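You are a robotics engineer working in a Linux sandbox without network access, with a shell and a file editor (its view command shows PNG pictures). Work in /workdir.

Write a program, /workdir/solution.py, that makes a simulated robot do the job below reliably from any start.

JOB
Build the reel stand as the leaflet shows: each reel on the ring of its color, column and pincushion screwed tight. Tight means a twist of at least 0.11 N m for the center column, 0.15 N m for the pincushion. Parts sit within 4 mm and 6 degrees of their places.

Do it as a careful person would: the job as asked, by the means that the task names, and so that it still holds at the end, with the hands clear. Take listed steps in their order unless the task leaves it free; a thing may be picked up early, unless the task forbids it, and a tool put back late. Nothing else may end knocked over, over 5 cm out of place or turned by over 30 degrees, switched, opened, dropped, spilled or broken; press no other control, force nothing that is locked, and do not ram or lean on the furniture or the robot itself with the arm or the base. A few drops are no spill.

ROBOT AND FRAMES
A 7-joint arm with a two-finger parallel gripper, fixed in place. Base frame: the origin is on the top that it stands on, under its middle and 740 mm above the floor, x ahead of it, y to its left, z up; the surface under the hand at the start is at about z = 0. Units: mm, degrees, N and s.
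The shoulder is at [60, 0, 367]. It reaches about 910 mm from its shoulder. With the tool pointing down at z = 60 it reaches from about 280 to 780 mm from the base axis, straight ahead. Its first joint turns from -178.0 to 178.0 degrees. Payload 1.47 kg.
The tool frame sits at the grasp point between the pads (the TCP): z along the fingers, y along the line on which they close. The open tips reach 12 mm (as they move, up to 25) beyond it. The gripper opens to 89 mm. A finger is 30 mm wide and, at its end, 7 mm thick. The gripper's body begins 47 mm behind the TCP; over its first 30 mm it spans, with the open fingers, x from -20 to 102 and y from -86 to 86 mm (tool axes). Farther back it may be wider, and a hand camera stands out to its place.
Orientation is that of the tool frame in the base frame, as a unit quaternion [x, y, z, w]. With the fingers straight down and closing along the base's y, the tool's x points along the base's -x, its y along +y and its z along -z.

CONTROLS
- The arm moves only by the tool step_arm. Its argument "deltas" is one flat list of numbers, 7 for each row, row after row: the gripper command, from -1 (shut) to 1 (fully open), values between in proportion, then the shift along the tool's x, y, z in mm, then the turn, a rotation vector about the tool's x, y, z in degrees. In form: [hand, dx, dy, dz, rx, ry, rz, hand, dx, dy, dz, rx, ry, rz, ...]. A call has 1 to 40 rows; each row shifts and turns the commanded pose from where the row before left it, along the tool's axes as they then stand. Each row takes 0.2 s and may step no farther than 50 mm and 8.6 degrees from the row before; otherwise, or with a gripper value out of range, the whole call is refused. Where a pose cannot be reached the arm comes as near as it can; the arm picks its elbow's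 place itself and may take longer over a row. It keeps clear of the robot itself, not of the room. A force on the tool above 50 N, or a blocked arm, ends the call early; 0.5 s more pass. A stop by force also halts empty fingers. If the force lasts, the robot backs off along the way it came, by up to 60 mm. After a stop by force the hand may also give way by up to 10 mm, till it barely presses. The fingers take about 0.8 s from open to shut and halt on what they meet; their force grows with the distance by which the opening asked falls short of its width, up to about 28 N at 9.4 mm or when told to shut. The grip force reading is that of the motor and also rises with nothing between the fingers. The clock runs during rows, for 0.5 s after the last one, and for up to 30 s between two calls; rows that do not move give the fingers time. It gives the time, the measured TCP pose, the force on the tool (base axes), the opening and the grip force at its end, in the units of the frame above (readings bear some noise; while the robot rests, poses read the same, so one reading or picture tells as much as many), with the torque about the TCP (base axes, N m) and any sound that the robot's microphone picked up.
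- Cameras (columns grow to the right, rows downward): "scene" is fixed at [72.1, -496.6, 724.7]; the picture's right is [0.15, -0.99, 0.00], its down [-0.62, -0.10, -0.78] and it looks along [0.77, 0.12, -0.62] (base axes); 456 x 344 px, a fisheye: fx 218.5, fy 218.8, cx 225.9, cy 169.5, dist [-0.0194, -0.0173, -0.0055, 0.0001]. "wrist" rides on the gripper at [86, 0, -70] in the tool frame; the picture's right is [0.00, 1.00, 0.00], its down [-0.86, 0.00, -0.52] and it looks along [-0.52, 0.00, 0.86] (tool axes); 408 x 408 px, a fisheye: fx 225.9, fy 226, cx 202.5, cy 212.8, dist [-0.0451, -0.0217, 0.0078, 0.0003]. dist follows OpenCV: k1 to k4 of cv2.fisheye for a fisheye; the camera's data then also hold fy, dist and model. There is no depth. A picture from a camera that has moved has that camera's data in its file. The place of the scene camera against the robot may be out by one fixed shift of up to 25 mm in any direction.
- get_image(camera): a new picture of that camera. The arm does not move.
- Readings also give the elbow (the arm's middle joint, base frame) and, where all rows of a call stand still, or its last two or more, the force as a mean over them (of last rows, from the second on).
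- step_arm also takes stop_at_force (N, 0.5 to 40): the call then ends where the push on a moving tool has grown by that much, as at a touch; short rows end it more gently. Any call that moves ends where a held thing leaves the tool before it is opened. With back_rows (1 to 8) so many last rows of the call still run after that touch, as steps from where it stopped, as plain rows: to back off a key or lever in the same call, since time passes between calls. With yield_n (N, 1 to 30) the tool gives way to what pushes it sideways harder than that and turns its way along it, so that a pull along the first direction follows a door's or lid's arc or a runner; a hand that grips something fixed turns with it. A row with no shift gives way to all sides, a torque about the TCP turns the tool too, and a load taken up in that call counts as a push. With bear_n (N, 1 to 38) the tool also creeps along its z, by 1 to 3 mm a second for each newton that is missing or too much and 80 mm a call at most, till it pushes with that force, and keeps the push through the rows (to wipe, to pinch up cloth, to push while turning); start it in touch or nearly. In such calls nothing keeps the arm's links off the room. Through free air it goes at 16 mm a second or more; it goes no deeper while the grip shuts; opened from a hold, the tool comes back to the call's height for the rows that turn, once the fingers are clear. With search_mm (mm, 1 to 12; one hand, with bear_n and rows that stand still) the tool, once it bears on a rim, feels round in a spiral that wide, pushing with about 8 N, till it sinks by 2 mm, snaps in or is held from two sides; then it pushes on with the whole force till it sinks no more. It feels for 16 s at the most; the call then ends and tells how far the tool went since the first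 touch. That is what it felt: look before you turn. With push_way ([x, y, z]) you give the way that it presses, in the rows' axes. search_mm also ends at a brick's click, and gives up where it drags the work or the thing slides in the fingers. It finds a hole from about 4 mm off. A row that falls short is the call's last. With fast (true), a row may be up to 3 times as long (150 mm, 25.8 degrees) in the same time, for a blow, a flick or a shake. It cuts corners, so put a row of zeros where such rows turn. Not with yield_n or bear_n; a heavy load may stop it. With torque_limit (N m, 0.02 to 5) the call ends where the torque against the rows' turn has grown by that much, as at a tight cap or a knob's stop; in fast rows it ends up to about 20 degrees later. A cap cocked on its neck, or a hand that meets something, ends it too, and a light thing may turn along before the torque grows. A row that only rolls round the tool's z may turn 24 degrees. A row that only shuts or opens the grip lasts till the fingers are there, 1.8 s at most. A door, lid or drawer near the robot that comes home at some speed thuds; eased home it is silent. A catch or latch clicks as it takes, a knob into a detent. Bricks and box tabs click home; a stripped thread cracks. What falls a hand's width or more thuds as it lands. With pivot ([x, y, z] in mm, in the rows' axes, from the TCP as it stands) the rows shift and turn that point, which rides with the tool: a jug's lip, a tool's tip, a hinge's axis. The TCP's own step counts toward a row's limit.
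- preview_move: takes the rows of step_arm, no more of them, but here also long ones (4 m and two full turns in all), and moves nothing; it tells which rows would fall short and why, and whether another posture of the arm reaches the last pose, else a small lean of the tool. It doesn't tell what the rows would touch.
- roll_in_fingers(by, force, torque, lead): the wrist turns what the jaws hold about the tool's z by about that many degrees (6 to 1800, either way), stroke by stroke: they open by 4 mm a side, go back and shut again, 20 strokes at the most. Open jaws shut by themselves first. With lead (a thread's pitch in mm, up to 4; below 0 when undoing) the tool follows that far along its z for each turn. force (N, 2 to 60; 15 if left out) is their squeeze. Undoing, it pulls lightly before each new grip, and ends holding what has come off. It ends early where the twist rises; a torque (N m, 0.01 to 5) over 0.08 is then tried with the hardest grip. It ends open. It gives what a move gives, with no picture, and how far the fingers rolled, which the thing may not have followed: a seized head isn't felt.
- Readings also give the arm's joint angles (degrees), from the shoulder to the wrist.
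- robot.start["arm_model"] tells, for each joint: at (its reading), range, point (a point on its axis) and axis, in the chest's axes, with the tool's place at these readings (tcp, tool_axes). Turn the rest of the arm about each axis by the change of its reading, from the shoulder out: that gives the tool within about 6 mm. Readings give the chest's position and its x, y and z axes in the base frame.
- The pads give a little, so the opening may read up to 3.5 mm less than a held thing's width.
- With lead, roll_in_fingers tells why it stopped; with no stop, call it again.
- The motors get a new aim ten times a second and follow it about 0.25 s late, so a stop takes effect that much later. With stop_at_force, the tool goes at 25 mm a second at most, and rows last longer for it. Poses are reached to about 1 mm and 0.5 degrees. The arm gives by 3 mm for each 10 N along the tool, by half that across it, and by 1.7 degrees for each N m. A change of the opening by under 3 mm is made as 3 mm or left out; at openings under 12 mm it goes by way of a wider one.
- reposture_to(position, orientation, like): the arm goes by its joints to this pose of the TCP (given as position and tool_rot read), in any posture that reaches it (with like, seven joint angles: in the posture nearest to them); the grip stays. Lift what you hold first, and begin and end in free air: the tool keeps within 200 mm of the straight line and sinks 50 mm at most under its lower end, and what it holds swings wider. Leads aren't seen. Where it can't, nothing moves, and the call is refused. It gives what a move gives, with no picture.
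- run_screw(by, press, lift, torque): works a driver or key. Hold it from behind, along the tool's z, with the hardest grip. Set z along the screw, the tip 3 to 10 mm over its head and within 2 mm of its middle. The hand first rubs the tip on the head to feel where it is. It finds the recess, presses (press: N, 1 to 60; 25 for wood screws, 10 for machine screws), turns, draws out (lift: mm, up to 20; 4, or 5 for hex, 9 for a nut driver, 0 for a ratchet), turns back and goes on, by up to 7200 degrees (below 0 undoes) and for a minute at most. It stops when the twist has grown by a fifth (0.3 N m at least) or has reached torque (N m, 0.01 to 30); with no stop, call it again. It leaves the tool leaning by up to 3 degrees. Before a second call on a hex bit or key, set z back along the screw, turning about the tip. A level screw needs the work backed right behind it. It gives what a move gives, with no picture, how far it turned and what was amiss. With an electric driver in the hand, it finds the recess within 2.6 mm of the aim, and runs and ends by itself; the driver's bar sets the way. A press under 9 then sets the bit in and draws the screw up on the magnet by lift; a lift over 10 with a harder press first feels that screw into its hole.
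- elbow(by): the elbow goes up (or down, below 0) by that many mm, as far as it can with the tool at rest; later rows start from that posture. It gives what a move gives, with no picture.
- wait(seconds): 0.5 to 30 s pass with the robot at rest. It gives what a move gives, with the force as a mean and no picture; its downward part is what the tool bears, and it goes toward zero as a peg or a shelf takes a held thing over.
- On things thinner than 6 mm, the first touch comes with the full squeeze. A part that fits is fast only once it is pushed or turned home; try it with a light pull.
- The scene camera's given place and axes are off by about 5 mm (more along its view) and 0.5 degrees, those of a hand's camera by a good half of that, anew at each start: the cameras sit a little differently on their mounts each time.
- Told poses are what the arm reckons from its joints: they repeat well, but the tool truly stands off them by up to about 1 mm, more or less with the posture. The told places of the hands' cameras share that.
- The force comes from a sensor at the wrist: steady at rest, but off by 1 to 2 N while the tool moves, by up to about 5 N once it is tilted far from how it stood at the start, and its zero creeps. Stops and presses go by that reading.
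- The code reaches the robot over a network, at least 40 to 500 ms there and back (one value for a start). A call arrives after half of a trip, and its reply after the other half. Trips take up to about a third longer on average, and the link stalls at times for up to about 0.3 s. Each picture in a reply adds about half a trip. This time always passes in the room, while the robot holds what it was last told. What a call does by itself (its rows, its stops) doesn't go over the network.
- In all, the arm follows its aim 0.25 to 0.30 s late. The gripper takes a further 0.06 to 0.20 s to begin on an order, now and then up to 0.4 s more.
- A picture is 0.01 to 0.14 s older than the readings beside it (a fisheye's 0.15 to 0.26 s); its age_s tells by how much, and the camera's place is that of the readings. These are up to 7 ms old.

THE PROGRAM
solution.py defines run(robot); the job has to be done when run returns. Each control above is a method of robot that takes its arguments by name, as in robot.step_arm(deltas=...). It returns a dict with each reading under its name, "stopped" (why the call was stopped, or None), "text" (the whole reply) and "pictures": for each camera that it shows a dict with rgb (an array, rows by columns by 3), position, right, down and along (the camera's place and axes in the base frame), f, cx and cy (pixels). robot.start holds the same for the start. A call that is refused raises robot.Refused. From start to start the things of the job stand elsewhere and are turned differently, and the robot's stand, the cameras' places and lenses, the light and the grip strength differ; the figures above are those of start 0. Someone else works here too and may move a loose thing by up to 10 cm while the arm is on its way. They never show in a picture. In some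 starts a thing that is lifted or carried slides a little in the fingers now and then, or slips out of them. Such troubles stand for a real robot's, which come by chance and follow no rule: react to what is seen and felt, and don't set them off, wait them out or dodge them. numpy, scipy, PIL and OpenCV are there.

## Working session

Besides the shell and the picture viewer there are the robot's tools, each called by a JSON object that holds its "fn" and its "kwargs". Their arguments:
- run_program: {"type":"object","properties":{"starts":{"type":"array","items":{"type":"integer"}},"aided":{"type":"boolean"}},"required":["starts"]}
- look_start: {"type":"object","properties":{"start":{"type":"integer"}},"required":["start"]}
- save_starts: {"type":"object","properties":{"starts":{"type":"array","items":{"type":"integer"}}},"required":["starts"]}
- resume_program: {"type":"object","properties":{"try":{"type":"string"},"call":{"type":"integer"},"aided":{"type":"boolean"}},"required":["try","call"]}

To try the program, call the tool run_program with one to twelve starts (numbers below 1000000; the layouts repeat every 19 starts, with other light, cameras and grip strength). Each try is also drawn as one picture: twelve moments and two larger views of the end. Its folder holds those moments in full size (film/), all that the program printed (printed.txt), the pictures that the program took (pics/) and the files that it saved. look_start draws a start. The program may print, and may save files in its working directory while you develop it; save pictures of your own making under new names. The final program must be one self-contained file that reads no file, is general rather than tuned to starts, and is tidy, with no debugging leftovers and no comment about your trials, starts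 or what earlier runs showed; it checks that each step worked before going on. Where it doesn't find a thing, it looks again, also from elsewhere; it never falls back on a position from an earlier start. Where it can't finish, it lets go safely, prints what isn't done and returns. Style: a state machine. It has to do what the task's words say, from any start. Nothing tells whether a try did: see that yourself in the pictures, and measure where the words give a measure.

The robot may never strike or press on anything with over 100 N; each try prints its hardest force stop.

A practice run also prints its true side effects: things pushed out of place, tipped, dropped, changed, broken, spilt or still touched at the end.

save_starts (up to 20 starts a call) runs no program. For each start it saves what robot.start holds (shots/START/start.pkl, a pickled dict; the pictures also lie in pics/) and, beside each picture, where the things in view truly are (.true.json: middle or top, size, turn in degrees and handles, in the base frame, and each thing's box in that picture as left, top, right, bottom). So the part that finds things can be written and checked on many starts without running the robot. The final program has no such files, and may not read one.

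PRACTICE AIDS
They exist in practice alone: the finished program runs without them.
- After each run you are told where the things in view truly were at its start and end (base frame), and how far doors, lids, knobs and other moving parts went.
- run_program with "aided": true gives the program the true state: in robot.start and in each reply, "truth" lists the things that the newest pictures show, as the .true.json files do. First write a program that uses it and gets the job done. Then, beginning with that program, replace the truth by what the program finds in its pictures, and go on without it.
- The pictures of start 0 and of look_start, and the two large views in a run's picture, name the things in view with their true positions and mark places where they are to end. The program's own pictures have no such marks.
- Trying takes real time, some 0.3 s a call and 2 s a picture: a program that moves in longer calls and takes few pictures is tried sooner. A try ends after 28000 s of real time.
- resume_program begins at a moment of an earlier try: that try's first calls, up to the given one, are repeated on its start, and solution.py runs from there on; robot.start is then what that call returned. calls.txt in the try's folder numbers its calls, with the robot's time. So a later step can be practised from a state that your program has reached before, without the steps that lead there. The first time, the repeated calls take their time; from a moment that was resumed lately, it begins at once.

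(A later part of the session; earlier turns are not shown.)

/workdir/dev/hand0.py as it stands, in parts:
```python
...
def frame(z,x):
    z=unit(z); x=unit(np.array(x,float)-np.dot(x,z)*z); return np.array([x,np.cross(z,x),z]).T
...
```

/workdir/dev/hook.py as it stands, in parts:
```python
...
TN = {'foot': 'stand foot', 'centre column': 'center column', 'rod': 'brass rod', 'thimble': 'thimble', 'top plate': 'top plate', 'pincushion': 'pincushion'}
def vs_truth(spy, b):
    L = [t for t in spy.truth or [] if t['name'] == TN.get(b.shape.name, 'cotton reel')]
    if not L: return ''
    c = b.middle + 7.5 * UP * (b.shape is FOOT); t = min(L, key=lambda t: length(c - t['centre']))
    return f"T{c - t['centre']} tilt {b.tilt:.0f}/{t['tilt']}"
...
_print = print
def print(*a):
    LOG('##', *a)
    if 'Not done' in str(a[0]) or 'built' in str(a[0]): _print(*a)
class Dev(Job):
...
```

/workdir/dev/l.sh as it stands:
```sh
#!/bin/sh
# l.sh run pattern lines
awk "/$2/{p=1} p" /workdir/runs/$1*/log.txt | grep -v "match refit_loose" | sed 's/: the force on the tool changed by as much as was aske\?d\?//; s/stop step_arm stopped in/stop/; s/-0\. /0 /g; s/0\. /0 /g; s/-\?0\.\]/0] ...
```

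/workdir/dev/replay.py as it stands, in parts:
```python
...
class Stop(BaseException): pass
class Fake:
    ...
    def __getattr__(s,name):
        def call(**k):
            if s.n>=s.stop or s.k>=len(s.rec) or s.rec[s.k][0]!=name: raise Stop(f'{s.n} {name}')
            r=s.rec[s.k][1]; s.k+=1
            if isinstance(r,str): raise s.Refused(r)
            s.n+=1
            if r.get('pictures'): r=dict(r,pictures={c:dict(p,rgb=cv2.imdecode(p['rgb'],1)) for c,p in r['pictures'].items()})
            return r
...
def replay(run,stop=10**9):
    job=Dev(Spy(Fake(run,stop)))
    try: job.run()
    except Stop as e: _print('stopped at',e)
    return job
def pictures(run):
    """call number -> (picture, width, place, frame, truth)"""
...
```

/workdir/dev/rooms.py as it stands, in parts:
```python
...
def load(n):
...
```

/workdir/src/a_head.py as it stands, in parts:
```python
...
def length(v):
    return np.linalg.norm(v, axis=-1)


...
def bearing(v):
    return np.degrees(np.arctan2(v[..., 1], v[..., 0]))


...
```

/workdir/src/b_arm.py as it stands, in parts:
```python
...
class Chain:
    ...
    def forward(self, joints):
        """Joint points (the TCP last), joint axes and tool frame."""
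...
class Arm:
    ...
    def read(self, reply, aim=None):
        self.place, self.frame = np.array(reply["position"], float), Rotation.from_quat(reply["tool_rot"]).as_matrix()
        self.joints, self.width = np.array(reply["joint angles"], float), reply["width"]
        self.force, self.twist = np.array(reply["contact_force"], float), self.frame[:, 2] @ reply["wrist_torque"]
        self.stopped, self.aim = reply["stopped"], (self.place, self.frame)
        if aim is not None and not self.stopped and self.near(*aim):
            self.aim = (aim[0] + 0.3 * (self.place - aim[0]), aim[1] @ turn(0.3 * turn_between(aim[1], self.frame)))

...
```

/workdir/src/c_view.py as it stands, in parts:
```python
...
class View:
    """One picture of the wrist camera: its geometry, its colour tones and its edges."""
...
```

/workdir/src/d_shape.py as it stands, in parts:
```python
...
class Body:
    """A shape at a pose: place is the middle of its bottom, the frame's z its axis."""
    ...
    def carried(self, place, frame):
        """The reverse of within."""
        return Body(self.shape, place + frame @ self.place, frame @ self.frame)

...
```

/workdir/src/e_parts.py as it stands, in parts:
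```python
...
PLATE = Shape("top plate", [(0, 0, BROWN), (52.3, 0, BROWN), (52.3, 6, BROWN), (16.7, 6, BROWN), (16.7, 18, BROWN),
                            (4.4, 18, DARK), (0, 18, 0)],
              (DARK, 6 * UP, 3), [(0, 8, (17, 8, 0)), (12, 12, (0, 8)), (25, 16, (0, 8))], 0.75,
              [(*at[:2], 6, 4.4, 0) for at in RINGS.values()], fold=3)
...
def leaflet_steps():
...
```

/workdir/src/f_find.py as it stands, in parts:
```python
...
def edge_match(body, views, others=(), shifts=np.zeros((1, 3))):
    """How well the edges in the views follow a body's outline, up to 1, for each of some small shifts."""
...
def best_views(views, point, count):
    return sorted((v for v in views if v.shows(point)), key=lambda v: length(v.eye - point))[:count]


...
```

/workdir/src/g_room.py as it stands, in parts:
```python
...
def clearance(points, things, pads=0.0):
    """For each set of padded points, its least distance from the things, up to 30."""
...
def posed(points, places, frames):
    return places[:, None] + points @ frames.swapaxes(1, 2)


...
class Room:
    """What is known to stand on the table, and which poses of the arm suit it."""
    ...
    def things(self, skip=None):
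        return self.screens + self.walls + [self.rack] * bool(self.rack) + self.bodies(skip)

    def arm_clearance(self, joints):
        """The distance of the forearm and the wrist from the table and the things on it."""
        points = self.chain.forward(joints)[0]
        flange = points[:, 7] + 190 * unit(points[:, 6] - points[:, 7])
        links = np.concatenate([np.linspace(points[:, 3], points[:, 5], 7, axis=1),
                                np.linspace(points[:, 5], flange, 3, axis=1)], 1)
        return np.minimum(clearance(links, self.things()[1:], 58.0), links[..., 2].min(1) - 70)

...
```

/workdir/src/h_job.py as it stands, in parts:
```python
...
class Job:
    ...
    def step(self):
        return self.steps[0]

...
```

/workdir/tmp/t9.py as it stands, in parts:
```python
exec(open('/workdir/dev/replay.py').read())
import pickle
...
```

View /workdir/runs/021_start11/film.png

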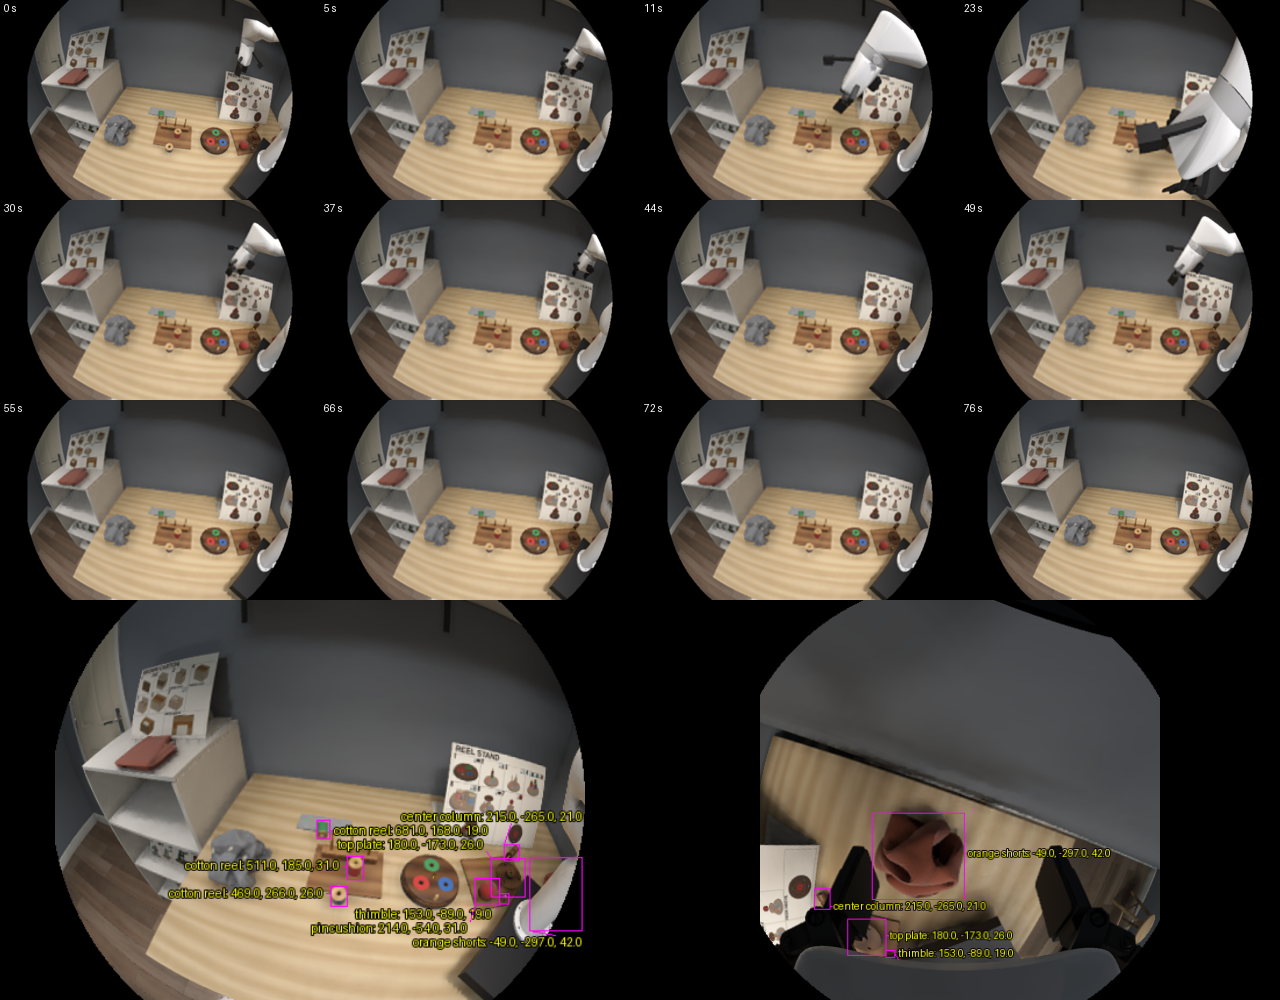

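```bash
cd /workdir; export OMP_NUM_THREADS=1 OPENBLAS_NUM_THREADS=1; cat > dev/calls.py <<'E'
import sys,pickle,glob,numpy as np
run,a,b=sys.argv[1],int(sys.argv[2]),int(sys.argv[3]); every=int(sys.argv[4]) if len(sys.argv)>4 else 1
start,rec=pickle.load(open(glob.glob(f'/workdir/runs/{run}*/rec.pkl')[0],'rb')); n=0
for name,r in rec:
    if isinstance(r,str):
        if a<=n<=b: print('refused',name)
        continue
    n+=1
    if a<=n<=b and 'position' in r and (n%every==0 or name!='step_arm' or r['stopped']): print(n,name[:4],*np.round(r['position'],1),'|',*np.round(r['joint angles']).astype(int),'|',r['width'],*np.round(r['contact_force']).astype(int),(r['stopped'] or '')[8:50])
E
python3 dev/calls.py 021_start2 191 300 3; cat > tmp/t12.py <<'E'
exec(open('/workdir/dev/replay.py').read())
fl=find_leaflet
def find_leaflet(views,c):
    L=fl(views,c); _print(len(views),L.front,round(L.yaw),edge_match(L,views).round(2).tolist(),len(best_views(views,L.front,9))); return L
job=replay('021_start11',36)
E
python3 tmp/t12.py
```

```text
192 roll 288.8 -35.8 80.7 | -19 -1 11 176 4 6 50 | 38.5 0 0 0 
195 step 291.0 -36.0 80.8 | -19 -1 11 175 3 6 50 | 34.3 0 0 0 
196 roll 273.9 -25.9 79.5 | -21 -3 17 179 6 4 51 | 38.5 0 0 0 
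198 step 274.0 -25.9 79.5 | -21 -3 17 179 6 4 51 | 34.3 0 0 0 
201 roll 280.0 -37.6 75.9 | -24 0 16 177 4 4 58 | 38.5 0 0 0 t at the wrist rose to the torque asked fo
204 step 285.0 -36.1 75.3 | -24 0 15 176 0 5 61 | 36.3 -9 -6 2 
207 step 295.7 -34.6 77.1 | -22 1 11 175 -11 3 70 | 25.5 0 0 -16 
210 step 294.7 -34.8 77.4 | -21 1 10 175 -11 3 78 | 25.5 0 0 -16 
213 step 297.0 -35.2 75.6 | -20 2 9 174 -9 3 87 | 25.5 1 -1 -14 
216 step 295.0 -35.3 76.8 | -19 1 8 175 -9 3 96 | 25.5 0 0 -16 
219 step 294.7 -34.6 76.6 | -19 1 8 175 -9 3 98 | 34.3 0 0 0 
222 step 296.4 -35.1 77.0 | -18 1 7 175 -9 3 101 | 25.5 1 0 -8 
225 step 296.1 -35.0 75.9 | -17 2 6 175 -8 3 110 | 25.5 -1 0 -10 
228 step 296.8 -34.9 75.0 | -16 2 5 174 -6 3 117 | 25.5 0 -2 -3 
231 step 296.4 -34.7 75.1 | -13 2 2 175 -10 3 129 | 25.5 0 0 -10 
234 step 300.1 -35.3 79.1 | -20 1 12 175 2 3 51 | 36.7 11 4 6 
237 step 286.4 -35.5 73.6 | -20 1 10 176 -3 4 54 | 34.8 0 0 0 
240 step 286.1 -34.4 123.1 | -20 -19 17 177 14 22 43 | 34.8 0 0 0 
243 step 286.6 -34.7 155.8 | -20 -30 16 176 14 34 43 | 88.9 0 0 0 
244 repo 294.5 -38.4 151.5 | -12 -20 1 169 7 38 23 | 88.9 0 0 0 
247 repo 308.0 -20.8 148.4 | -2 -9 6 159 -15 47 -24 | 88.9 0 0 0 
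250 repo 367.7 -7.9 199.2 | -3 -13 3 153 -3 48 -18 | 88.9 0 0 0 
253 repo 331.8 -106.0 198.6 | -24 -18 0 157 6 47 31 | 88.9 0 0 0 
256 repo 339.7 13.7 167.2 | 7 -5 1 151 -10 53 5 | 88.9 0 0 0 
257 repo 318.6 119.4 141.1 | 38 8 1 144 -26 59 -21 | 88.9 0 0 0 
258 step 318.6 119.0 141.2 | 38 8 1 144 -26 59 -21 | 88.9 0 0 0 
260 repo 307.3 42.7 147.4 | 15 -6 0 157 -11 49 -6 | 88.9 0 0 0 
261 repo 292.0 -29.1 151.2 | -9 -20 1 169 4 39 9 | 88.9 0 0 0 
264 repo 297.5 -8.7 149.3 | 2 -14 7 164 -20 44 -35 | 88.9 0 0 0 
267 step 297.4 -8.8 149.2 | 2 -14 7 164 -20 44 -35 | 40.0 0 0 0 
269 repo 287.6 -27.5 147.4 | -17 -27 14 176 12 31 -54 | 40.0 0 0 0 
270 repo 287.8 -27.2 147.8 | -18 -27 16 176 14 31 -56 | 40.0 0 0 0 
272 roll 274.8 -17.8 81.6 | -26 -4 29 178 21 6 62 | 38.5 0 0 0 
273 step 274.8 -17.8 81.6 | -26 -4 29 178 21 6 62 | 34.3 0 0 0 
276 step 287.7 -27.4 81.2 | -33 -2 30 176 10 6 67 | 35.6 -6 -1 -2 
277 roll 279.7 -27.9 82.0 | -27 -3 23 178 9 5 46 | 38.5 0 0 0 t at the wrist rose to the torque asked fo
279 step 279.8 -27.9 82.0 | -27 -3 23 178 9 5 46 | 34.3 0 0 0 
282 step 283.2 -29.1 81.7 | -27 -3 23 177 9 6 46 | 23.5 -8 -8 5 
285 step 283.2 -28.7 81.4 | -28 -3 24 176 10 7 54 | 23.1 -11 -5 12 
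286 step 288.1 -29.8 83.0 | -29 -3 25 176 8 6 58 | 0.0 0 -1 0 in row 1: the held thing left the tool; th
288 step 288.1 -29.8 82.8 | -29 -3 24 176 8 6 58 | 34.8 0 0 0 
291 step 288.1 -30.0 82.7 | -29 -3 25 176 9 6 62 | 0.0 0 -1 -1 
294 step 287.8 -30.2 83.3 | -31 -3 27 176 7 6 72 | 0.0 -1 -4 -2 
297 step 288.4 -30.3 83.2 | -32 -3 27 176 8 6 80 | 0.0 0 -4 -3 
300 step 288.2 -30.0 83.2 | -32 -3 28 176 10 6 87 | 0.0 0 0 0 
4 [ 301.  -260.7    0. ] 313 [0.57] 2
5 [ 301.1 -260.6    0. ] 313 [0.53] 3
6 [ 301.1 -260.6    0. ] 313 [0.53] 3
7 [ 300.1 -262.3    0. ] 313 [0.57] 3
8 [ 300.1 -262.3    0. ] 313 [0.57] 3
stopped at 36 reposture_to
```

```bash
cd /workdir; python3 - <<'E'
import pickle,glob,numpy as np
from scipy.spatial.transform import Rotation as R
start,rec=pickle.load(open('runs/021_start2/rec.pkl','rb')); n=0
for name,r in rec:
    if isinstance(r,str): continue
    n+=1
    if 190<=n<=209:
        z=R.from_quat(r['tool_rot']).as_matrix()[:,2]
        extra=[l for l in r['text'].split('\n') if not any(l.startswith(k) for k in ('t:','position','tool_rot','contact','wrist_t','width','grip_f','joint','elbow','chest'))]
        print(n,name[:4],r['t'],*r['position'],'tilt',*np.degrees(z[:2]).round(1),'|',*np.round(r['joint angles']).astype(int),'|',r['width'],*np.round(r['contact_force']).astype(int),str(extra)[:150])
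E
python3 dev/calls.py 021_start5 790 850 4 | cut -c1-110
```

```text
190 step 281.4 289.9 -35.7 81.4 tilt 0.2 0.1 | -12 -1 4 176 3 6 -70 | 25.5 0 -2 -3 ["stopped in row 14: the force on the tool changed by as much as was asked; the commanded pose now lies on the row's line, as far along as the tool go
191 step 282.3 290.0 -35.7 81.4 tilt 0.2 0.1 | -12 -1 4 176 3 6 -70 | 25.5 1 2 -5 []
192 roll 290.4 288.8 -35.8 80.7 tilt -0.0 0.2 | -19 -1 11 176 4 6 50 | 38.5 0 0 0 ['mean force: [-0.03, 0.38, -0.02]', 'fingers rolled: 120.0', 'strokes: 2']
193 step 291.9 288.8 -35.8 80.7 tilt -0.0 0.2 | -19 -1 11 176 4 6 50 | 34.3 0 0 0 ['mean force: [-0.23, -0.03, 0.03]']
194 step 293.1 288.8 -35.8 80.7 tilt -0.0 0.2 | -19 -1 11 176 4 6 50 | 34.3 0 0 0 ['mean force: [-0.22, -0.01, 0.03]']
195 step 294.0 291.0 -36.0 80.8 tilt -0.0 0.2 | -19 -1 11 175 3 6 50 | 34.3 0 0 0 []
196 roll 356.1 273.9 -25.9 79.5 tilt 0.3 -0.4 | -21 -3 17 179 6 4 51 | 38.5 0 0 0 ['mean force: [0.04, -0.28, -1.35]', 'fingers rolled: 900.0', 'strokes: 7']
197 step 357.6 273.9 -25.9 79.5 tilt 0.3 -0.4 | -21 -3 17 179 6 4 51 | 34.3 0 0 0 ['mean force: [-0.18, -0.06, -0.01]']
198 step 358.7 274.0 -25.9 79.5 tilt 0.3 -0.4 | -21 -3 17 179 6 4 51 | 34.3 0 0 0 ['mean force: [-0.17, -0.06, -0.02]']
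199 step 359.6 285.0 -34.8 78.7 tilt -0.8 0.1 | -25 -1 17 176 3 6 50 | 36.1 -8 -2 -1 []
200 step 360.6 289.5 -36.2 79.4 tilt -0.1 0.1 | -26 -1 17 176 2 5 51 | 36.3 -10 -4 5 []
201 roll 373.9 280.0 -37.6 75.9 tilt -0.4 0.3 | -24 0 16 177 4 4 58 | 38.5 0 0 0 ['mean force: [-0.76, 0.1, -1.39]', 'fingers rolled: 1.0', 'strokes: 2', 'stopped: the twist at the wrist rose to the torque asked for']
202 step 375.0 280.0 -37.6 75.8 tilt -0.4 0.3 | -24 0 16 177 4 4 58 | 34.3 0 0 0 ['mean force: [-0.27, -0.05, -0.18]']
203 step 376.1 280.1 -37.7 75.8 tilt -0.4 0.3 | -24 0 16 177 4 4 58 | 34.3 0 0 0 ['mean force: [-0.27, -0.07, -0.18]']
204 step 377.1 285.0 -36.1 75.3 tilt -0.8 0.3 | -24 0 15 176 0 5 61 | 36.3 -9 -6 2 []
205 step 378.0 292.3 -34.3 75.6 tilt 0.1 -0.3 | -23 1 12 175 -9 4 68 | 35.6 -6 -1 2 []
206 step 379.4 292.6 -33.8 75.5 tilt -0.0 -0.4 | -23 1 12 175 -10 4 69 | 25.5 0 2 -9 ['mean force: [-6.55, -2.35, 0.81]']
207 step 380.5 295.7 -34.6 77.1 tilt 0.7 -0.6 | -22 1 11 175 -11 3 70 | 25.5 0 0 -16 ['mean force: [-0.27, -0.07, -15.85]']
208 step 381.5 294.9 -34.6 77.8 tilt 0.9 -0.7 | -22 1 11 175 -10 3 73 | 25.5 0 0 -16 []
209 step 382.4 295.1 -34.3 77.6 tilt 1.0 -0.6 | -22 1 11 175 -10 3 76 | 25.5 0 1 -15 []
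792 step 187.7 -172.2 155.1 | -71 -36 27 179 26 37 -31 | 88.7 -1 0 -1 
794 repo 190.1 -173.6 156.1 | -73 -33 26 176 25 39 -31 | 88.7 0 0 -1 
795 repo 195.7 -187.4 127.0 | -55 -14 0 170 1 32 4 | 88.7 -1 0 -1 
796 step 195.7 -187.0 127.1 | -55 -14 0 170 1 32 4 | 88.7 -1 0 -1 
798 repo 230.6 -156.3 129.5 | -36 -10 4 166 -24 39 -31 | 88.7 -1 0 -1 
801 repo 164.2 -211.4 129.4 | -74 -8 0 164 22 41 28 | 88.7 -1 1 -1 
804 step 164.3 -211.4 129.4 | -74 -8 0 164 22 41 27 | 69.9 0 1 -1 
806 repo 165.2 -211.0 143.5 | -74 -12 0 164 22 44 28 | 69.9 -1 1 -1 
807 repo 213.7 -185.1 144.1 | -82 -21 29 170 39 38 -27 | 69.9 0 0 -1 
refused reposture_to
808 step 186.2 -172.2 143.6 | -71 -32 28 179 25 33 -63 | 69.9 0 0 0 
refused reposture_to
816 step 185.8 -172.9 35.7 | -44 17 -17 175 -23 -12 -31 | 55.3 -1 1 1 
819 repo 184.0 -182.5 150.0 | -46 -28 -5 176 -21 35 -34 | 55.3 -1 1 -2 
820 repo 323.8 -71.5 183.8 | -16 -24 1 167 1 37 -65 | 55.3 -1 0 -1 
824 step 324.6 -71.8 155.7 | -16 -18 1 168 1 29 -64 | 55.3 -1 0 -1 
827 step 323.4 -71.8 139.5 | -16 -14 1 169 1 25 -64 | 55.3 -2 0 -2 in row 10: the force on the tool changed b
828 step 323.8 -71.6 140.9 | -16 -14 1 168 1 25 -64 | 55.3 -3 -1 -2 
829 roll 324.7 -70.7 141.7 | -28 -14 15 168 8 26 51 | 68.4 -1 1 -1 
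832 step 324.5 -70.7 141.6 | -27 -14 14 168 9 26 50 | 64.4 -1 1 -1 
833 roll 324.4 -70.2 139.9 | -21 -14 7 169 6 25 52 | 68.4 -1 0 -1 
836 step 324.8 -70.8 139.9 | -22 -14 8 168 4 25 54 | 64.4 -1 1 -1 
837 roll 324.8 -70.4 138.0 | -20 -12 6 168 3 26 55 | 68.4 0 0 -1 
840 step 324.1 -71.1 137.8 | -20 -13 6 168 3 25 56 | 64.4 -1 0 -1 
841 roll 324.6 -70.4 137.8 | -14 -13 0 168 -2 24 20 | 67.6 -1 0 -1 t at the wrist rose to the torque asked fo
844 step 324.7 -70.6 137.8 | -14 -13 -1 168 -1 25 19 | 63.6 -1 0 -1 
848 step 324.7 -70.5 138.0 | -15 -13 0 168 0 25 24 | 55.7 0 0 -1 
```

```bash
cd /workdir; dev/l.sh 021_start2 "set_down pincushion" 12; echo; dev/l.sh 021_start10 "begin_step top plate" 150 | grep -v "stand \[\|inhand \[ *0 0 0 *\] \[ *0 0 0 *\]" | cut -c1-120 | head -48;  grep rods runs/021_start10/log.txt | tail -2
```

```text
[862 1319s] set_down pincushion
 inhand [ 0 0 0] [ 0 0 0] m 0.48 T[-1.7 0.5 0 ] tilt 0/0 tt [ 4.6 -0.1 4.7]
 inhand [-5. 0 -0.7] [0 6.1 0.1] m 0.84 T[-6. 0 3.1] tilt 6/0 tt [4.9 0.2 4.6]
 stop row 16 [494.5 -95.5 30.6] [0.1 0.2 0.8] [0.0, 0.02, -0.01] 55.70
 letgo [490.4 -95.5 6.1] [-8. 51. -1. 93. -6. 71. -7.]
[877 1342s] locate pincushion
## pincushion: no clear way for the arm
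[880 1346s] recover pincushion
 letgo [-8. 42. -1. 86. -6. 87. -8.]
[884 1351s] locate pincushion
## pincushion: no clear way for the arm
[884 1351s] recover pincushion

[664 1189s] begin_step top plate
[664 1189s] locate top plate
 find top plate [(0.94, [97, -284, 26], 0)]
[674 1207s] pick top plate
 part [ 97.4 -284.2 26. ] T[ 0.4 -0.2 0 ] tilt 0/0
 match pick top plate 0.93
 tt0 [ 0.4 -0.4 23.4]
 held [ 0.2 0 23.5] 0.20 w 33.10 purpose 0 [-74. 5. -8. 166. 2. 10 -38.]
[688 1231s] insert top plate
 inhand [0.1 0.1 0 ] [0 0 -0.1] m 0.80 T[ 0.2 0.3 -0.3] tilt 0/0 tt [ 0.4 0.4 23.2]
 inhand [0 0 0] [ 0 0 -0.6] m 0.79 T[ 0.1 -0.5 0 ] tilt 0/1 tt [-0.2 -0.3 23.5]
 stop row 18 [ 381.1 -280.7 129.1] [ 0.4 -0.4 0.5] [0.09, 0.1, 0.0] 32.40
 lower: mouth [0 0] above 10.60
 rods [ 4.4 0 ] T[-33.1 -62.2 -0.6] tilt 3/0 [0.5 2.2] T[ 0.2 0.5 -0.5] tilt 1/0 [-4.6 -4.7] T[-73.3 -3.1 -0.6] tilt 4/0
## SLID [0.1 0.9 2.4] at 707
 inhand [ 0.1 0 0 ] [0 0 0.4] m 0.43 T[-0.5 0 2.3] tilt 0/1 tt [ 0.5 0.5 25.8]
 inhand [0.1 0.1 2.8] [0 0.3 -0.3] m 0.71 T[-0.5 0.1 -0.3] tilt 0/1 tt [ 0.4 0.6 26. ]
 stop row 18 [ 381.1 -280.9 131.7] [ 0.8 -0.7 0.4] [0.12, 0.15, -0.01] 32.40
 lower: mouth [0 0] above 10.39
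 rods [ 2.4 -2.5] T[ 1.8 -1.7 -0.5] tilt 2/0 [-0.4 -0.2] T[35.6 61.2 -0.5] tilt 0/0 [0 0] T[-35.3 60.8 -0.5] tilt 0/0
## SLID [ 0.6 -0.7 2.6] at 722
 inhand [1.5 0.1 2.1] [ 0 0.5 -0.1] m 0.82 T[ 0.3 -0.8 0 ] tilt 0/0 tt [ 1.1 -0.2 28.4]
 inhand [0 0 0] [0 0 -0.1] m 0.81 T[ 0.4 -0.8 0.3] tilt 0/0 tt [ 1. -0.1 28.7]
 stop row 8 [ 381.4 -279.5 153.2] [ 0.2 -1.3 0.2] [0.2, 0.11, 0.0] 32.40
 lower: mouth [1.6 0 ] above 29.76
 rods [0 0.1] T[-35.5 -62.3 -0.5] tilt 0/0 [2.5 2.7] T[ 1.2 0.5 -0.5] tilt 2/0 [-4.5 -4.6] T[-73.3 -3.1 -0.6] tilt 4/0
 inhand [-0.1 0 0 ] [0 0 -0.1] m 0.81 T[ 0.5 -0.9 0.2] tilt 0/1 tt [ 0.8 0 28.6]
 inhand [0 0 0] [0 0 -0.2] m 0.80 T[ 0.7 -0.5 0.5] tilt 0/1 tt [ 0.9 0.4 28.9]
 stop row 8 [ 378. -279.1 153.6] [ 0.5 -0.9 0.3] [0.18, 0.11, 0.0] 32.40
 lower: mouth [-1.3 0.9] above 30.17
 rods [0 0] T[-35.5 -62.2 -0.5] tilt 0/0 [2.6 2.6] T[ 1.2 0.6 -0.5] tilt 2/0 [-2.3 -6.9] T[-72.2 -4.2 -0.6] tilt 5/0
 inhand [0 0 0] [ 0 0 0.1] m 0.81 T[ 0.5 -0.9 0.1] tilt 0/0 tt [ 0.8 0 28.5]
 inhand [0 0.1 0 ] [0 0 -0.4] m 0.81 T[ 0.6 -0.4 0.2] tilt 0/1 tt [ 1.1 0.5 28.6]
 stop row 8 [ 380.1 -280.7 152.6] [ 0.4 -1. -0.9] [0.2, 0.07, 0.0] 32.40
 lower: mouth [ 0.5 -1.5] above 29.16
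 rods [0 0] T[-35.3 -62.3 -0.5] tilt 0/0 [2.8 2.8] T[ 1.3 0.6 -0.5] tilt 3/0 [-2.2 -7. ] T[-72.1 -4.4 -0.6] tilt 5/0
 inhand [-0.1 0 0 ] [0 0 0] m 0.81 T[ 0.5 -0.3 -0.2] tilt 0/1 tt [ 1.2 0.5 28.2]
 inhand [0 -0.1 0 ] [ 0 0 -0.1] m 0.80 T[ 0.5 -1.2 0.1] tilt 0/0 tt [ 0.5 -0.3 28.5]
 stop row 8 [ 380.5 -277.8 153.6] [ 0.5 -1.2 0.3] [0.21, 0.11, 0.0] 32.40
 lower: mouth [0.5 1.5] above 30.18
 rods [-0.1 -2.5] T[-35.3 -63.4 -0.5] tilt 2/0 [2.6 2.2] T[ 1.3 0.6 -0.5] tilt 2/0 [-2.2 -6.9] T[-72.1 -4.2 -0.6] tilt 5
 inhand [0.1 0 0 ] [0 0 0.4] m 0.80 T[-0.2 -1.1 0 ] tilt 0/1 tt [ 1.2 -0.7 28.4]
 inhand [0 0 0] [0 0 0.1] m 0.80 T[ 0.1 -0.7 0.1] tilt 0/0 tt [ 1.2 -0.2 28.5]
 stop row 8 [ 378.4 -280.9 153.6] [ 0.4 -1.3 0.4] [0.22, 0.08, 0.0] 32.40
 lower: mouth [-1.3 -0.9] above 30.17
 rods [0 0] T[-35.4 -62.2 -0.5] tilt 0/0 [2.6 2.5] T[ 1.1 0.7 -0.5] tilt 2/0 [-4.6 -4.6] T[-73.4 -3.1 -0.6] tilt 4/0
 inhand [ 0 0 0] [0 0 0.1] m 0.81 T[-0.3 -0.9 0.4] tilt 0/0 tt [ 1.4 -0.6 28.8]
 inhand [ 0 0 0] [0 0 0.3] m 0.80 T[ 0.2 -0.8 -0.4] tilt 0/0 tt [ 1.2 -0.2 28. ]
  rods [2.1 2.4]  [-0.  0.]  [0.2 2.2] 
  rods [ 2.3 -2.3]  [0. 0.]  [-2.3 -2.3] 
```

```bash
cd /workdir; export OMP_NUM_THREADS=1 OPENBLAS_NUM_THREADS=1; cat > dev/heldset.py <<'E'
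exec(open('/workdir/dev/replay.py').read())
ST={s.name:s for s in leaflet_steps()}
def samples(pattern):
    for f in sorted(glob.glob(f'/workdir/runs/{pattern}/held.pkl')):
        run=f.split('/')[-2]; H=pickle.load(open(f,'rb'))
        if not H: continue
        P=pictures(run+'/..'+'/'+run) if 0 else None
        fk=Fake.__new__(Fake); fk.start,fk.rec=pickle.load(open(f.replace('held','rec'),'rb')); n=0; last=fk.start; want={h[0]:h for h in H}
        for name,r in fk.rec:
            if isinstance(r,str): continue
            n+=1
            if 'width' in r: last=r
            if n in want:
                _,nm,pl,fr,mount,later=want[n]; p=r['pictures']['wrist']; place=np.array(last['position']); frame=Rotation.from_quat(last['tool_rot']).as_matrix()
                held=Body(ST[nm].shape,pl,fr); part=held.carried(place,frame); L=[t for t in r['truth'] if t['name']==TN.get(held.shape.name,'cotton reel')]
                if not L: continue
                t=min(L,key=lambda t: length(part.middle-t['centre']))
                yield dict(run=run,n=n,step=ST[nm],held=held,part=part,place=place,frame=frame,width=last['width'],later=later,off=(t['centre']-part.middle)@frame,tilt=t['tilt'],pic=p,mount=mount)
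def view_of(s): return View(dict(s['pic'],rgb=cv2.imdecode(s['pic']['rgb'],1)),s['width'],s['mount'])
E
cat > tmp/t13.py <<'E'
exec(open('/workdir/dev/heldset.py').read())
prev=None; by={}
for s in samples('02[0-9]_*'):
    tl=min(s['part'].tilt,180-s['part'].tilt); tt=min(s['tilt'],180-s['tilt'])
    if s['later'] and (length(s['off']-prev['off'])>2 or abs(tl-tt-prev['dt'])>2.5): _print(s['run'],s['n'],s['step'].name[:8],'w',s['width'],prev['off'],'->',s['off'],'down',-s['frame'][2],'tilt',round(tl),tt)
    s['dt']=tl-tt; prev=s
    if not s['later']: by.setdefault(s['step'].shape.name[-6:],[]).append(s['off'])
for k,v in by.items(): _print(k,len(v),np.mean(v,0),np.std(v,0),abs(np.array(v)).max(0))
E
python3 tmp/t13.py; cat > tmp/t14.py <<'E'
exec(open('/workdir/dev/replay.py').read())
ic=Room.is_clear; rt=Room.route
def route(s,a,b,hand,pads,floor):
    try: return rt(s,a,b,hand,pads,floor)
    except Trouble:
        P,_,F=s.chain.forward(np.array([a,b])); sw=posed(hand,P[:,7],F)
        _print(a.round(),b.round(),P[:,7].round(),s.arm_clearance(np.array([a,b])),[(k,clearance(sw,[t],pads).round().tolist()) for k,t in enumerate(s.things()) if clearance(sw,[t],pads).min()<25]); raise Stop()
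Room.route=route
job=replay('021_start2')
E
python3 tmp/t14.py
```

```text
020_start19 488 thimble w 18.4 [-0.   1.   0.1] -> [-0.6 -1.1 -0.5] down [-0.  0.  1.] tilt 0 1
021_start10 179 centre c w 25.7 [-0.7  0.5 -0. ] -> [ 0.1 -0.4 24.3] down [ 0. -0.  1.] tilt 0 1
021_start10 704 top plat w 32.4 [-0.5 -0.1 -0.3] -> [0.8 0.2 1.8] down [0.1 0.  1. ] tilt 8 7
021_start10 722 top plat w 32.4 [0.5 0.  1.7] -> [ 0.9 -0.2  4.9] down [ 0. -0.  1.] tilt 0 0
021_start10 1036 top plat w 32.4 [ 0.5 -0.5 -0.6] -> [2.4 0.  1.9] down [ 0.3 -0.   0.9] tilt 20 18
021_start10 1039 top plat w 32.4 [2.4 0.  1.9] -> [ 2.5 -0.1  2. ] down [0. 0. 1.] tilt 0 2
021_start10 1042 top plat w 32.4 [ 2.5 -0.1  2. ] -> [ 2.8 -0.1  2.2] down [ 0. -0.  1.] tilt 3 1
021_start10 1126 top plat w 32.4 [ 2.8 -0.6  2.4] -> [ 3.3 -0.5  2.8] down [0.3 0.  0.9] tilt 20 17
021_start10 1138 top plat w 32.4 [ 2.7 -0.6  2.4] -> [2.8 0.3 2.5] down [-0.1  0.   1. ] tilt 5 7
021_start10 1141 top plat w 32.4 [2.8 0.3 2.5] -> [ 2.9 -0.6  2.5] down [ 0.3 -0.   0.9] tilt 20 17
021_start10 1153 top plat w 32.4 [3.4 0.3 2.4] -> [ 3.4 -0.   2.3] down [-0.1 -0.   1. ] tilt 5 8
021_start10 1156 top plat w 32.4 [ 3.4 -0.   2.3] -> [ 3.5 -0.3  2.7] down [ 0.3 -0.   0.9] tilt 20 17
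021_start10 1168 top plat w 32.4 [ 2.9 -0.3  2.4] -> [3.6 0.2 2.4] down [-0.1  0.   1. ] tilt 5 8
021_start10 1171 top plat w 32.4 [3.6 0.2 2.4] -> [ 5.1 -0.1  7.9] down [0.3 0.  0.9] tilt 20 14
021_start10 1174 top plat w 32.4 [ 5.1 -0.1  7.9] -> [ 4.9 -0.   7.6] down [ 0. -0.  1.] tilt 3 3
021_start10 1177 top plat w 32.4 [ 4.9 -0.   7.6] -> [ 5.  -0.5  7.5] down [ 0.1 -0.   1. ] tilt 6 0
021_start10 1183 top plat w 32.4 [ 5.  -0.5  7.5] -> [5.5 0.  8.3] down [-0.1 -0.   1. ] tilt 5 11
021_start10 1186 top plat w 32.4 [5.5 0.  8.3] -> [5.5 0.  7.4] down [ 0.3 -0.   0.9] tilt 20 14
021_start10 1209 top plat w 32.4 [ 5.1 -0.2  8. ] -> [ 5.4 -0.1  8.6] down [-0.3 -0.   0.9] tilt 20 26
021_start10 1213 top plat w 32.4 [ 5.4 -0.1  8.6] -> [5.1 0.  8.4] down [ 0.3 -0.   0.9] tilt 20 14
021_start10 1225 top plat w 32.4 [4.9 0.4 8.1] -> [ 5.6 -0.5  8.4] down [-0.3  0.   0.9] tilt 20 27
021_start10 1230 top plat w 32.4 [ 5.6 -0.5  8.4] -> [ 5.3 -0.4  8.1] down [ 0.3 -0.   0.9] tilt 20 13
021_start10 1242 top plat w 32.4 [ 4.8 -0.1  8.8] -> [ 5.4 -0.2  8.5] down [-0.3  0.   0.9] tilt 20 27
021_start10 1246 top plat w 31.9 [ 5.4 -0.2  8.5] -> [5.6 0.1 9.2] down [ 0.3 -0.   0.9] tilt 20 13
021_start10 1258 top plat w 31.9 [5.9 0.1 8.1] -> [ 6.  -0.3  8.4] down [-0.3 -0.   0.9] tilt 20 27
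021_start10 1262 top plat w 31.9 [ 6.  -0.3  8.4] -> [ 5.7 -0.4  8. ] down [0.3 0.  0.9] tilt 20 13
021_start10 1274 top plat w 31.9 [5.7 0.3 8.5] -> [5.4 0.5 8.9] down [-0.3 -0.   0.9] tilt 20 26
021_start10 1279 top plat w 31.9 [5.4 0.5 8.9] -> [ 5.8 -0.4  8.9] down [0.3 0.  0.9] tilt 20 14
column 26 [-0.4 -0.1 -0.2] [0.5 0.4 0.5] [1.5 0.9 1.5]
rod 30 [ 0.   0.1 -1. ] [0.4 0.4 0.3] [1.1 1.4 1.6]
n reel 19 [ 0.2  0.  -0.2] [0.5 0.4 0.3] [1.2 0.9 0.7]
d reel 11 [-0.   0.2 -0.1] [0.9 0.3 0.3] [1.8 0.9 1. ]
e reel 11 [ 0. -0. -0.] [0.7 0.3 0.4] [1.2 0.6 1. ]
himble 9 [-0.2  0.1 -0.2] [0.4 0.5 0.4] [0.7 1.  1. ]
 plate 10 [ 0.   0.1 -0.1] [0.4 0.3 0.2] [0.6 0.8 0.8]
ushion 7 [ 1.6 -0.2 -0.7] [0.5 0.3 0.4] [2.7 0.7 1.6]
[-8. 42. -1. 86. -6. 87. -8.] [-12.  14.   0. 140.  -6.  22.  34.] [[524. -95. 155.]
 [488. -94. 126.]] [ 3.2 30. ] [(2, [-3.0, 30.0])]
stopped at 
```

```bash
cd /workdir; grep -A8 "insert pincushion" runs/021_start9/log.txt | cut -c1-130; python3 dev/calls.py 021_start9 690 700 | cut -c1-100; python3 dev/calls.py 021_start10 694 700 | cut -c1-100; grep -c . runs/021_start9/calls.txt; sed -n '695,697p' runs/021_start9/calls.txt | cut -c1-100
```

```text
[678 950s] insert pincushion
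  inhand [-0.  0. -0.] [-0.  0.  0.] m 0.69 T[-1.1 -0.3 -0.6] tilt 0/0 true in tool [0.6 0.3 4.7]
  stand [ 0.5 -0.2] 0.10 m 0.67 True T[ 0.4 -0.4 -0.4] tilt 0/0
  inhand [0. 0. 0.] [-0. -0.  0.] m 0.74 T[-1.  -0.5 -0.4] tilt 0/0 true in tool [0.7 0.1 4.9]
  stand [0.2 0.3] 0.10 m 0.65 True T[ 0.6 -0.2 -0.4] tilt 0/0
   stop step_arm stopped in row 10: the force on the tool changed by as much as was ask [ 329.6 -280.1  139. ] [-2.4  1.5  1.6] [0
  lower: mouth [0. 0.] above -0.30
[688 961s] screw pincushion
    fingers rolled: 120.0
690 step 331.5 -279.6 139.5 | -35 7 -10 146 2 28 42 | 63.5 0 -1 0 
691 step 331.5 -279.6 139.5 | -35 7 -10 146 2 28 42 | 63.5 0 -1 0 
692 step 330.8 -280.0 139.5 | -36 6 -10 146 3 28 41 | 63.5 0 0 0 
693 roll 329.9 -280.1 138.0 | -24 7 -21 146 6 28 39 | 68.8 0 0 0 
694 step 329.9 -280.1 138.0 | -24 7 -21 146 6 28 39 | 63.5 0 -1 0 
695 step 329.9 -280.1 138.0 | -24 7 -21 146 6 28 39 | 63.5 0 -1 0 
696 step 330.9 -279.5 138.0 | -24 7 -21 146 6 28 39 | 63.5 0 -1 0 
697 roll 329.9 -279.8 136.3 | -20 8 -25 146 6 28 40 | 68.8 0 -1 0 
698 step 329.9 -279.8 136.2 | -20 8 -25 146 6 28 40 | 63.5 0 -1 0 
699 step 329.9 -279.8 136.3 | -20 8 -25 146 6 28 40 | 63.5 0 -1 0 
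700 step 330.1 -279.7 136.2 | -20 8 -25 146 7 28 39 | 63.5 0 0 0 
694 step 380.9 -280.5 160.5 | -42 9 0 138 1 34 1 | 32.4 1 -1 0 
696 step 381.0 -280.4 160.3 | -41 9 0 137 0 34 3 | 32.4 1 -1 0 
697 step 381.1 -280.7 129.1 | -41 14 0 138 0 29 3 | 32.4 0 0 0 in row 18: the force on the tool chan
698 step 380.5 -280.4 160.8 | -41 9 0 138 0 34 3 | 32.4 1 -1 0 
699 repo 370.7 -272.0 164.3 | -41 4 0 145 0 27 -1 | 32.4 1 -1 -1 
700 step 370.8 -272.0 164.2 | -41 4 0 145 0 27 -1 | 32.4 1 -1 -1 
741
695 1036.1 s step_arm
696 1036.9 s step_arm
697 1098.1 s roll_in_fingers
```

```bash
cd /workdir; cat > solution.py <<'E'
import numpy as np
def show(tag,r):
    extra=[l for l in r['text'].split('\n') if not any(l.startswith(k) for k in ('t:','position','tool_rot','contact','wrist_t','width','grip_f','joint','elbow','chest'))]
    print(tag,r['t'],r['position'],np.round(r['contact_force']).tolist(),r['wrist_torque'][2],r['width'],round(r['joint angles'][6]),str(extra)[:260] if tag[0]=='s' or r['stopped'] else '')
def run(robot):
    s=robot.start; w=s['width']
    def go(tag,row,n=1,**k):
        r=robot.step_arm(deltas=[-1,*row]*n,**k); show(tag,r); return r
    if w<40:
        z=go('bear',[0]*6,5,bear_n=4)['position'][2]
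        for d in [1]*3+[-1]*6+[1]*3:
            r=go('turn',[0,0,0,0,0,d],4,bear_n=4)
            if r['position'][2]<z-3: break
        t=robot.get_image(camera='wrist')['truth']; print([(x['name'],x['centre'],x['yaw']) for x in t if x['name'] in('top plate','stand foot')])
    else:
        go('up',[0,0,-8,0,0,0],2)
        for d in ([2.5,0],[-2.5,2],[-1.5,-3]):
            go('side',[*d,0,0,0,0]); go('down',[0,0,2,0,0,0],12,stop_at_force=3)
            r=go('search',[0]*6,3,bear_n=5,search_mm=4)
            r=go('search again',[0]*6,3,bear_n=5,search_mm=4)
            go('up',[0,0,-8,0,0,0],2)
        t=robot.get_image(camera='wrist')['truth']; print([(x['name'],x['centre'],x['yaw']) for x in t if x['name'] in('pincushion','stand foot')])
E
```

```text
(no output)
```

{"fn": "resume_program", "kwargs": {"try": "021_start10", "call": 697, "aided": true}}

```text
start 10: the program ran to its end; ended at 1273 s after 14 calls; force stops 0; side effects: rs plate is still touched; picture: runs/022_start10/film.png
truly, at the start (base frame, mm): brass rod middle [660.0, -330.0, 52.0], turned 0.0 degrees; cotton reel middle [747.0, -308.0, 23.0], turned 13.0 degrees; brass rod middle [610.0, -330.0, 52.0], turned 0.0 degrees; cotton reel middle [491.0, -398.0, 17.0], turned 101.0 degrees; brass rod middle [560.0, -330.0, 52.0], turned 0.0 degrees; cotton reel middle [627.0, -263.0, 31.0], turned 111.0 degrees; top plate middle [97.0, -284.0, 26.0], turned 177.0 degrees; thimble middle [151.0, -215.0, 19.0], turned -3.0 degrees; center column middle [250.0, -405.0, 13.0], turned -44.0 degrees; pincushion middle [214.0, -245.0, 31.0], turned -3.0 degrees
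truly, at the end (base frame, mm): cotton reel middle [416.0, -260.0, 49.0], turned -98.0 degrees; brass rod middle [417.0, -261.0, 54.0], turned 0.0 degrees; cotton reel middle [381.0, -321.0, 49.0], turned -73.0 degrees; cotton reel middle [345.0, -259.0, 49.0], turned 172.0 degrees; top plate middle [381.0, -281.0, 105.0], turned 173.0 degrees; center column middle [380.0, -280.0, 71.0], turned 86.0 degrees; pincushion middle [214.0, -245.0, 31.0], turned -3.0 degrees; stand foot middle [380.0, -280.0, 21.0], turned 180.0 degrees; reel board middle [610.0, -290.0, 16.0], turned 180.0 degrees; top parts board middle [142.0, -286.0, 9.0], turned 177.0 degrees; stand leaflet middle [140.0, -555.0, 133.0], turned -179.0 degrees; small neck band middle [697.0, -450.0, 2.0], its own corners [[618.0, -415.0, 1.0], [617.0, -481.0, 1.0], [618.0, -484.0, 2.0], [618.0, -418.0, 3.0]], 56% lying open
bear 1250.5 [381.2, -280.5, 129.3] [0.0, -0.0, 4.0] 0.0 32.4 3 
turn 1252.2 [380.7, -280.6, 129.3] [1.0, -1.0, 4.0] 0.0 32.4 6 
turn 1254.0 [380.5, -280.1, 129.2] [1.0, -1.0, 3.0] 0.01 32.4 10 
turn 1255.8 [380.8, -280.5, 129.1] [1.0, -1.0, 4.0] 0.02 32.4 14 
turn 1257.6 [381.0, -280.4, 129.2] [1.0, -1.0, 5.0] -0.01 32.4 10 
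turn 1259.3 [380.4, -281.1, 129.3] [0.0, -1.0, 4.0] 0.0 32.4 6 
turn 1261.2 [380.5, -280.4, 129.0] [0.0, -2.0, 2.0] -0.01 32.4 3 
turn 1263.1 [380.5, -280.7, 129.0] [1.0, -1.0, 3.0] -0.02 32.4 -1 
turn 1264.9 [381.0, -280.6, 129.2] [1.0, -1.0, 4.0] -0.01 32.4 -5 
turn 1266.7 [380.2, -280.6, 128.7] [0.0, -1.0, 3.0] -0.03 32.4 -8 
turn 1268.4 [380.7, -280.1, 128.5] [1.0, -1.0, 2.0] 0.0 32.4 -5 
turn 1270.2 [381.0, -280.5, 127.6] [-0.0, -0.0, 4.0] 0.0 32.4 -1 
turn 1272.1 [380.6, -280.6, 127.7] [0.0, -0.0, 3.0] 0.0 32.4 2 
[('top plate', [381.0, -281.0, 105.0], 173.0), ('stand foot', [380.0, -280.0, 21.0], 180.0)]
```

{"fn": "resume_program", "kwargs": {"try": "021_start9", "call": 688, "aided": true}}

```text
start 9: the program ran to its end; ended at 1042 s after 17 calls; force stops 0; side effects: rs cushion is still touched; picture: runs/023_start9/film.png
truly, at the start (base frame, mm): brass rod middle [610.0, -330.0, 52.0], turned 0.0 degrees; cotton reel middle [581.0, -247.0, 31.0], turned 173.0 degrees; brass rod middle [560.0, -330.0, 52.0], turned 0.0 degrees; cotton reel middle [512.0, -174.0, 17.0], turned 4.0 degrees; brass rod middle [510.0, -330.0, 52.0], turned 0.0 degrees; cotton reel middle [646.0, -287.0, 31.0], turned 20.0 degrees; top plate middle [45.0, -300.0, 26.0], turned 180.0 degrees; thimble middle [95.0, -228.0, 19.0], turned 0.0 degrees; center column middle [173.0, -398.0, 19.0], turned -131.0 degrees; pincushion middle [160.0, -255.0, 31.0], turned 0.0 degrees; stand foot middle [330.0, -280.0, 21.0], turned 180.0 degrees; stand leaflet middle [58.0, -559.0, 133.0], turned 178.0 degrees; reel board middle [560.0, -290.0, 16.0], turned -180.0 degrees; top parts board middle [90.0, -300.0, 9.0], turned 180.0 degrees; small neck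 band middle [647.0, -450.0, 2.0], its own corners [[568.0, -415.0, 1.0], [567.0, -481.0, 1.0], [568.0, -484.0, 2.0], [568.0, -418.0, 3.0]], 56% lying open
truly, at the end (base frame, mm): cotton reel middle [357.0, -253.0, 49.0], turned 149.0 degrees; brass rod middle [357.0, -253.0, 54.0], turned -3.0 degrees; cotton reel middle [286.0, -251.0, 49.0], turned 118.0 degrees; top plate middle [321.0, -272.0, 95.0], turned 174.0 degrees; thimble middle [323.0, -207.0, 37.0], turned -125.0 degrees; pincushion middle [313.0, -271.0, 148.0], turned 5.0 degrees; stand foot middle [321.0, -272.0, 21.0], turned 177.0 degrees; top parts board middle [91.0, -301.0, 9.0], turned 180.0 degrees; reel board middle [560.0, -290.0, 16.0], turned -180.0 degrees; stand leaflet middle [58.0, -559.0, 133.0], turned 178.0 degrees; small neck band middle [647.0, -450.0, 2.0], its own corners [[568.0, -415.0, 1.0], [567.0, -481.0, 1.0], [568.0, -484.0, 2.0], [568.0, -418.0, 3.0]], 56% lying open
5.5 -75 ["stopped in row 8: the force on the tool changed by as much as was asked; the commanded pose now lies on the row's line, as far along as the tool got"]
search 976.5 [328.2, -276.5, 138.9] [0.0, -2.0, 1.0] -0.05 55.5 -74 ['mean force: [-0.38, -0.7, 4.21]', 'the tool went since the first touch: [-4.3, 2.4, -4.6]', 'stopped in row 3: it sank and bears again, or is held from two sides; the commanded pose is now the measured one']
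search again 982.0 [328.1, -276.7, 138.8] [1.0, -1.0, 1.0] -0.05 55.5 -75 ['mean force: [-0.43, -0.85, 4.59]', 'the tool went since the first touch: [-0.2, -0.1, 0.0]', 'stopped in row 3: it sank and bears again, or is held from two sides; the commanded pose is now the measured one']
up 983.1 [328.0, -276.7, 154.6] [-0.0, -0.0, -1.0] -0.05 55.5 -75 
side 983.9 [327.1, -280.3, 154.4] [-0.0, -1.0, -0.0] -0.05 55.5 -76 []
down 986.1 [326.8, -280.1, 143.4] [-0.0, -0.0, 1.0] -0.05 55.5 -75 ["stopped in row 8: the force on the tool changed by as much as was asked; the commanded pose now lies on the row's line, as far along as the tool got"]
search 996.5 [326.2, -274.0, 138.6] [-1.0, -1.0, 1.0] -0.04 55.5 -75 ['mean force: [-1.18, -0.51, 4.28]', 'the tool went since the first touch: [-0.8, 6.4, -4.8]', 'stopped in row 3: it sank and bears again, or is held from two sides; the commanded pose is now the measured one']
search again 1002.5 [325.9, -273.9, 138.6] [1.0, -1.0, 0.0] -0.08 55.5 -75 ['mean force: [-1.03, -0.38, 4.24]', 'the tool went since the first touch: [-0.2, 0.0, 0.0]', 'stopped in row 3: it sank and bears again, or is held from two sides; the commanded pose is now the measured one']
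up 1003.5 [325.5, -273.4, 154.9] [-0.0, -1.0, -0.0] -0.05 55.5 -76 
side 1004.3 [323.1, -272.3, 154.4] [-0.0, -1.0, -1.0] -0.05 55.5 -76 []
down 1006.6 [323.3, -272.1, 141.3] [-0.0, -0.0, -0.0] -0.06 55.5 -75 ["stopped in row 9: the force on the tool changed by as much as was asked; the commanded pose now lies on the row's line, as far along as the tool got"]
search 1024.0 [320.6, -271.6, 138.3] [1.0, -9.0, 2.0] -0.05 55.5 -74 ['mean force: [-0.31, -1.16, 4.1]', 'the tool went since the first touch: [-2.7, -0.6, -0.5]']
search again 1040.8 [319.1, -272.0, 138.7] [9.0, 2.0, 4.0] -0.02 55.5 -72 ['mean force: [0.14, -0.92, 4.15]', 'the tool went since the first touch: [-1.3, -0.4, 0.2]']
up 1041.8 [312.5, -270.8, 151.3] [0.0, -1.0, -1.0] -0.05 55.5 -73 
[('pincushion', [313.0, -271.0, 148.0], 5.0), ('stand foot', [321.0, -272.0, 21.0], 177.0)]
```

```bash
cd /workdir; export OMP_NUM_THREADS=1 OPENBLAS_NUM_THREADS=1; cat > tmp/t15.py <<'E'
exec(open('/workdir/dev/replay.py').read())
def yaw(b): return float(bearing(b.frame[:,0]))
def ty(s,n): return [t['yaw'] for t in s.robot.truth if t['name']==n]
rs=Dev.refit_stand; rh=Dev.refit_held; pk=Dev.pick
def refit_stand(s,*a):
    r=rs(s,*a); t=ty(s,'stand foot')
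    if t: OUT.append(f'{s.step.name[:2] if s.steps else ""}{(yaw(s.room.stand.foot)-90-t[0]+180)%360-180:.0f}')
    return r
def refit_held(s,v):
    p=rh(s,v)
    if p.shape is PLATE: OUT.append(f'P{(yaw(p)-90-ty(s,"top plate")[0]+60)%120-60:.0f}/{ty(s,"top plate")[0]:.0f}')
    return p
def pick(s):
    if s.part.shape is PLATE: OUT.append(f'pick{(yaw(s.part)-90-ty(s,"top plate")[0]+60)%120-60:.0f}')
    return pk(s)
Dev.refit_stand=refit_stand; Dev.refit_held=refit_held; Dev.pick=pick
OUT=[]; replay(sys.argv[1],int(sys.argv[2])); _print(*OUT[-24:])
E
python3 tmp/t15.py 021_start10 730 & python3 tmp/t15.py 021_start9 9999; wait
```

```text
The reel stand is built.
ro0 gr0 gr0 gr-0 re0 re0 re0 bl0 bl0 bl0 th-0 th0 th0 pick-0 P4/176 to1 P5/176 to0 to-0 pi0 pi0 pi0 pi-0 -1
stopped at 730 get_image
re-0 re-0 re-0 bl-0 bl0 bl-0 th-1 th-1 th-0 pick0 P7/173 to0 P7/174 to0 to0 P8/-68 to0 P7/-67 to0 to0 P7/173 to0 P7/173 to0
```

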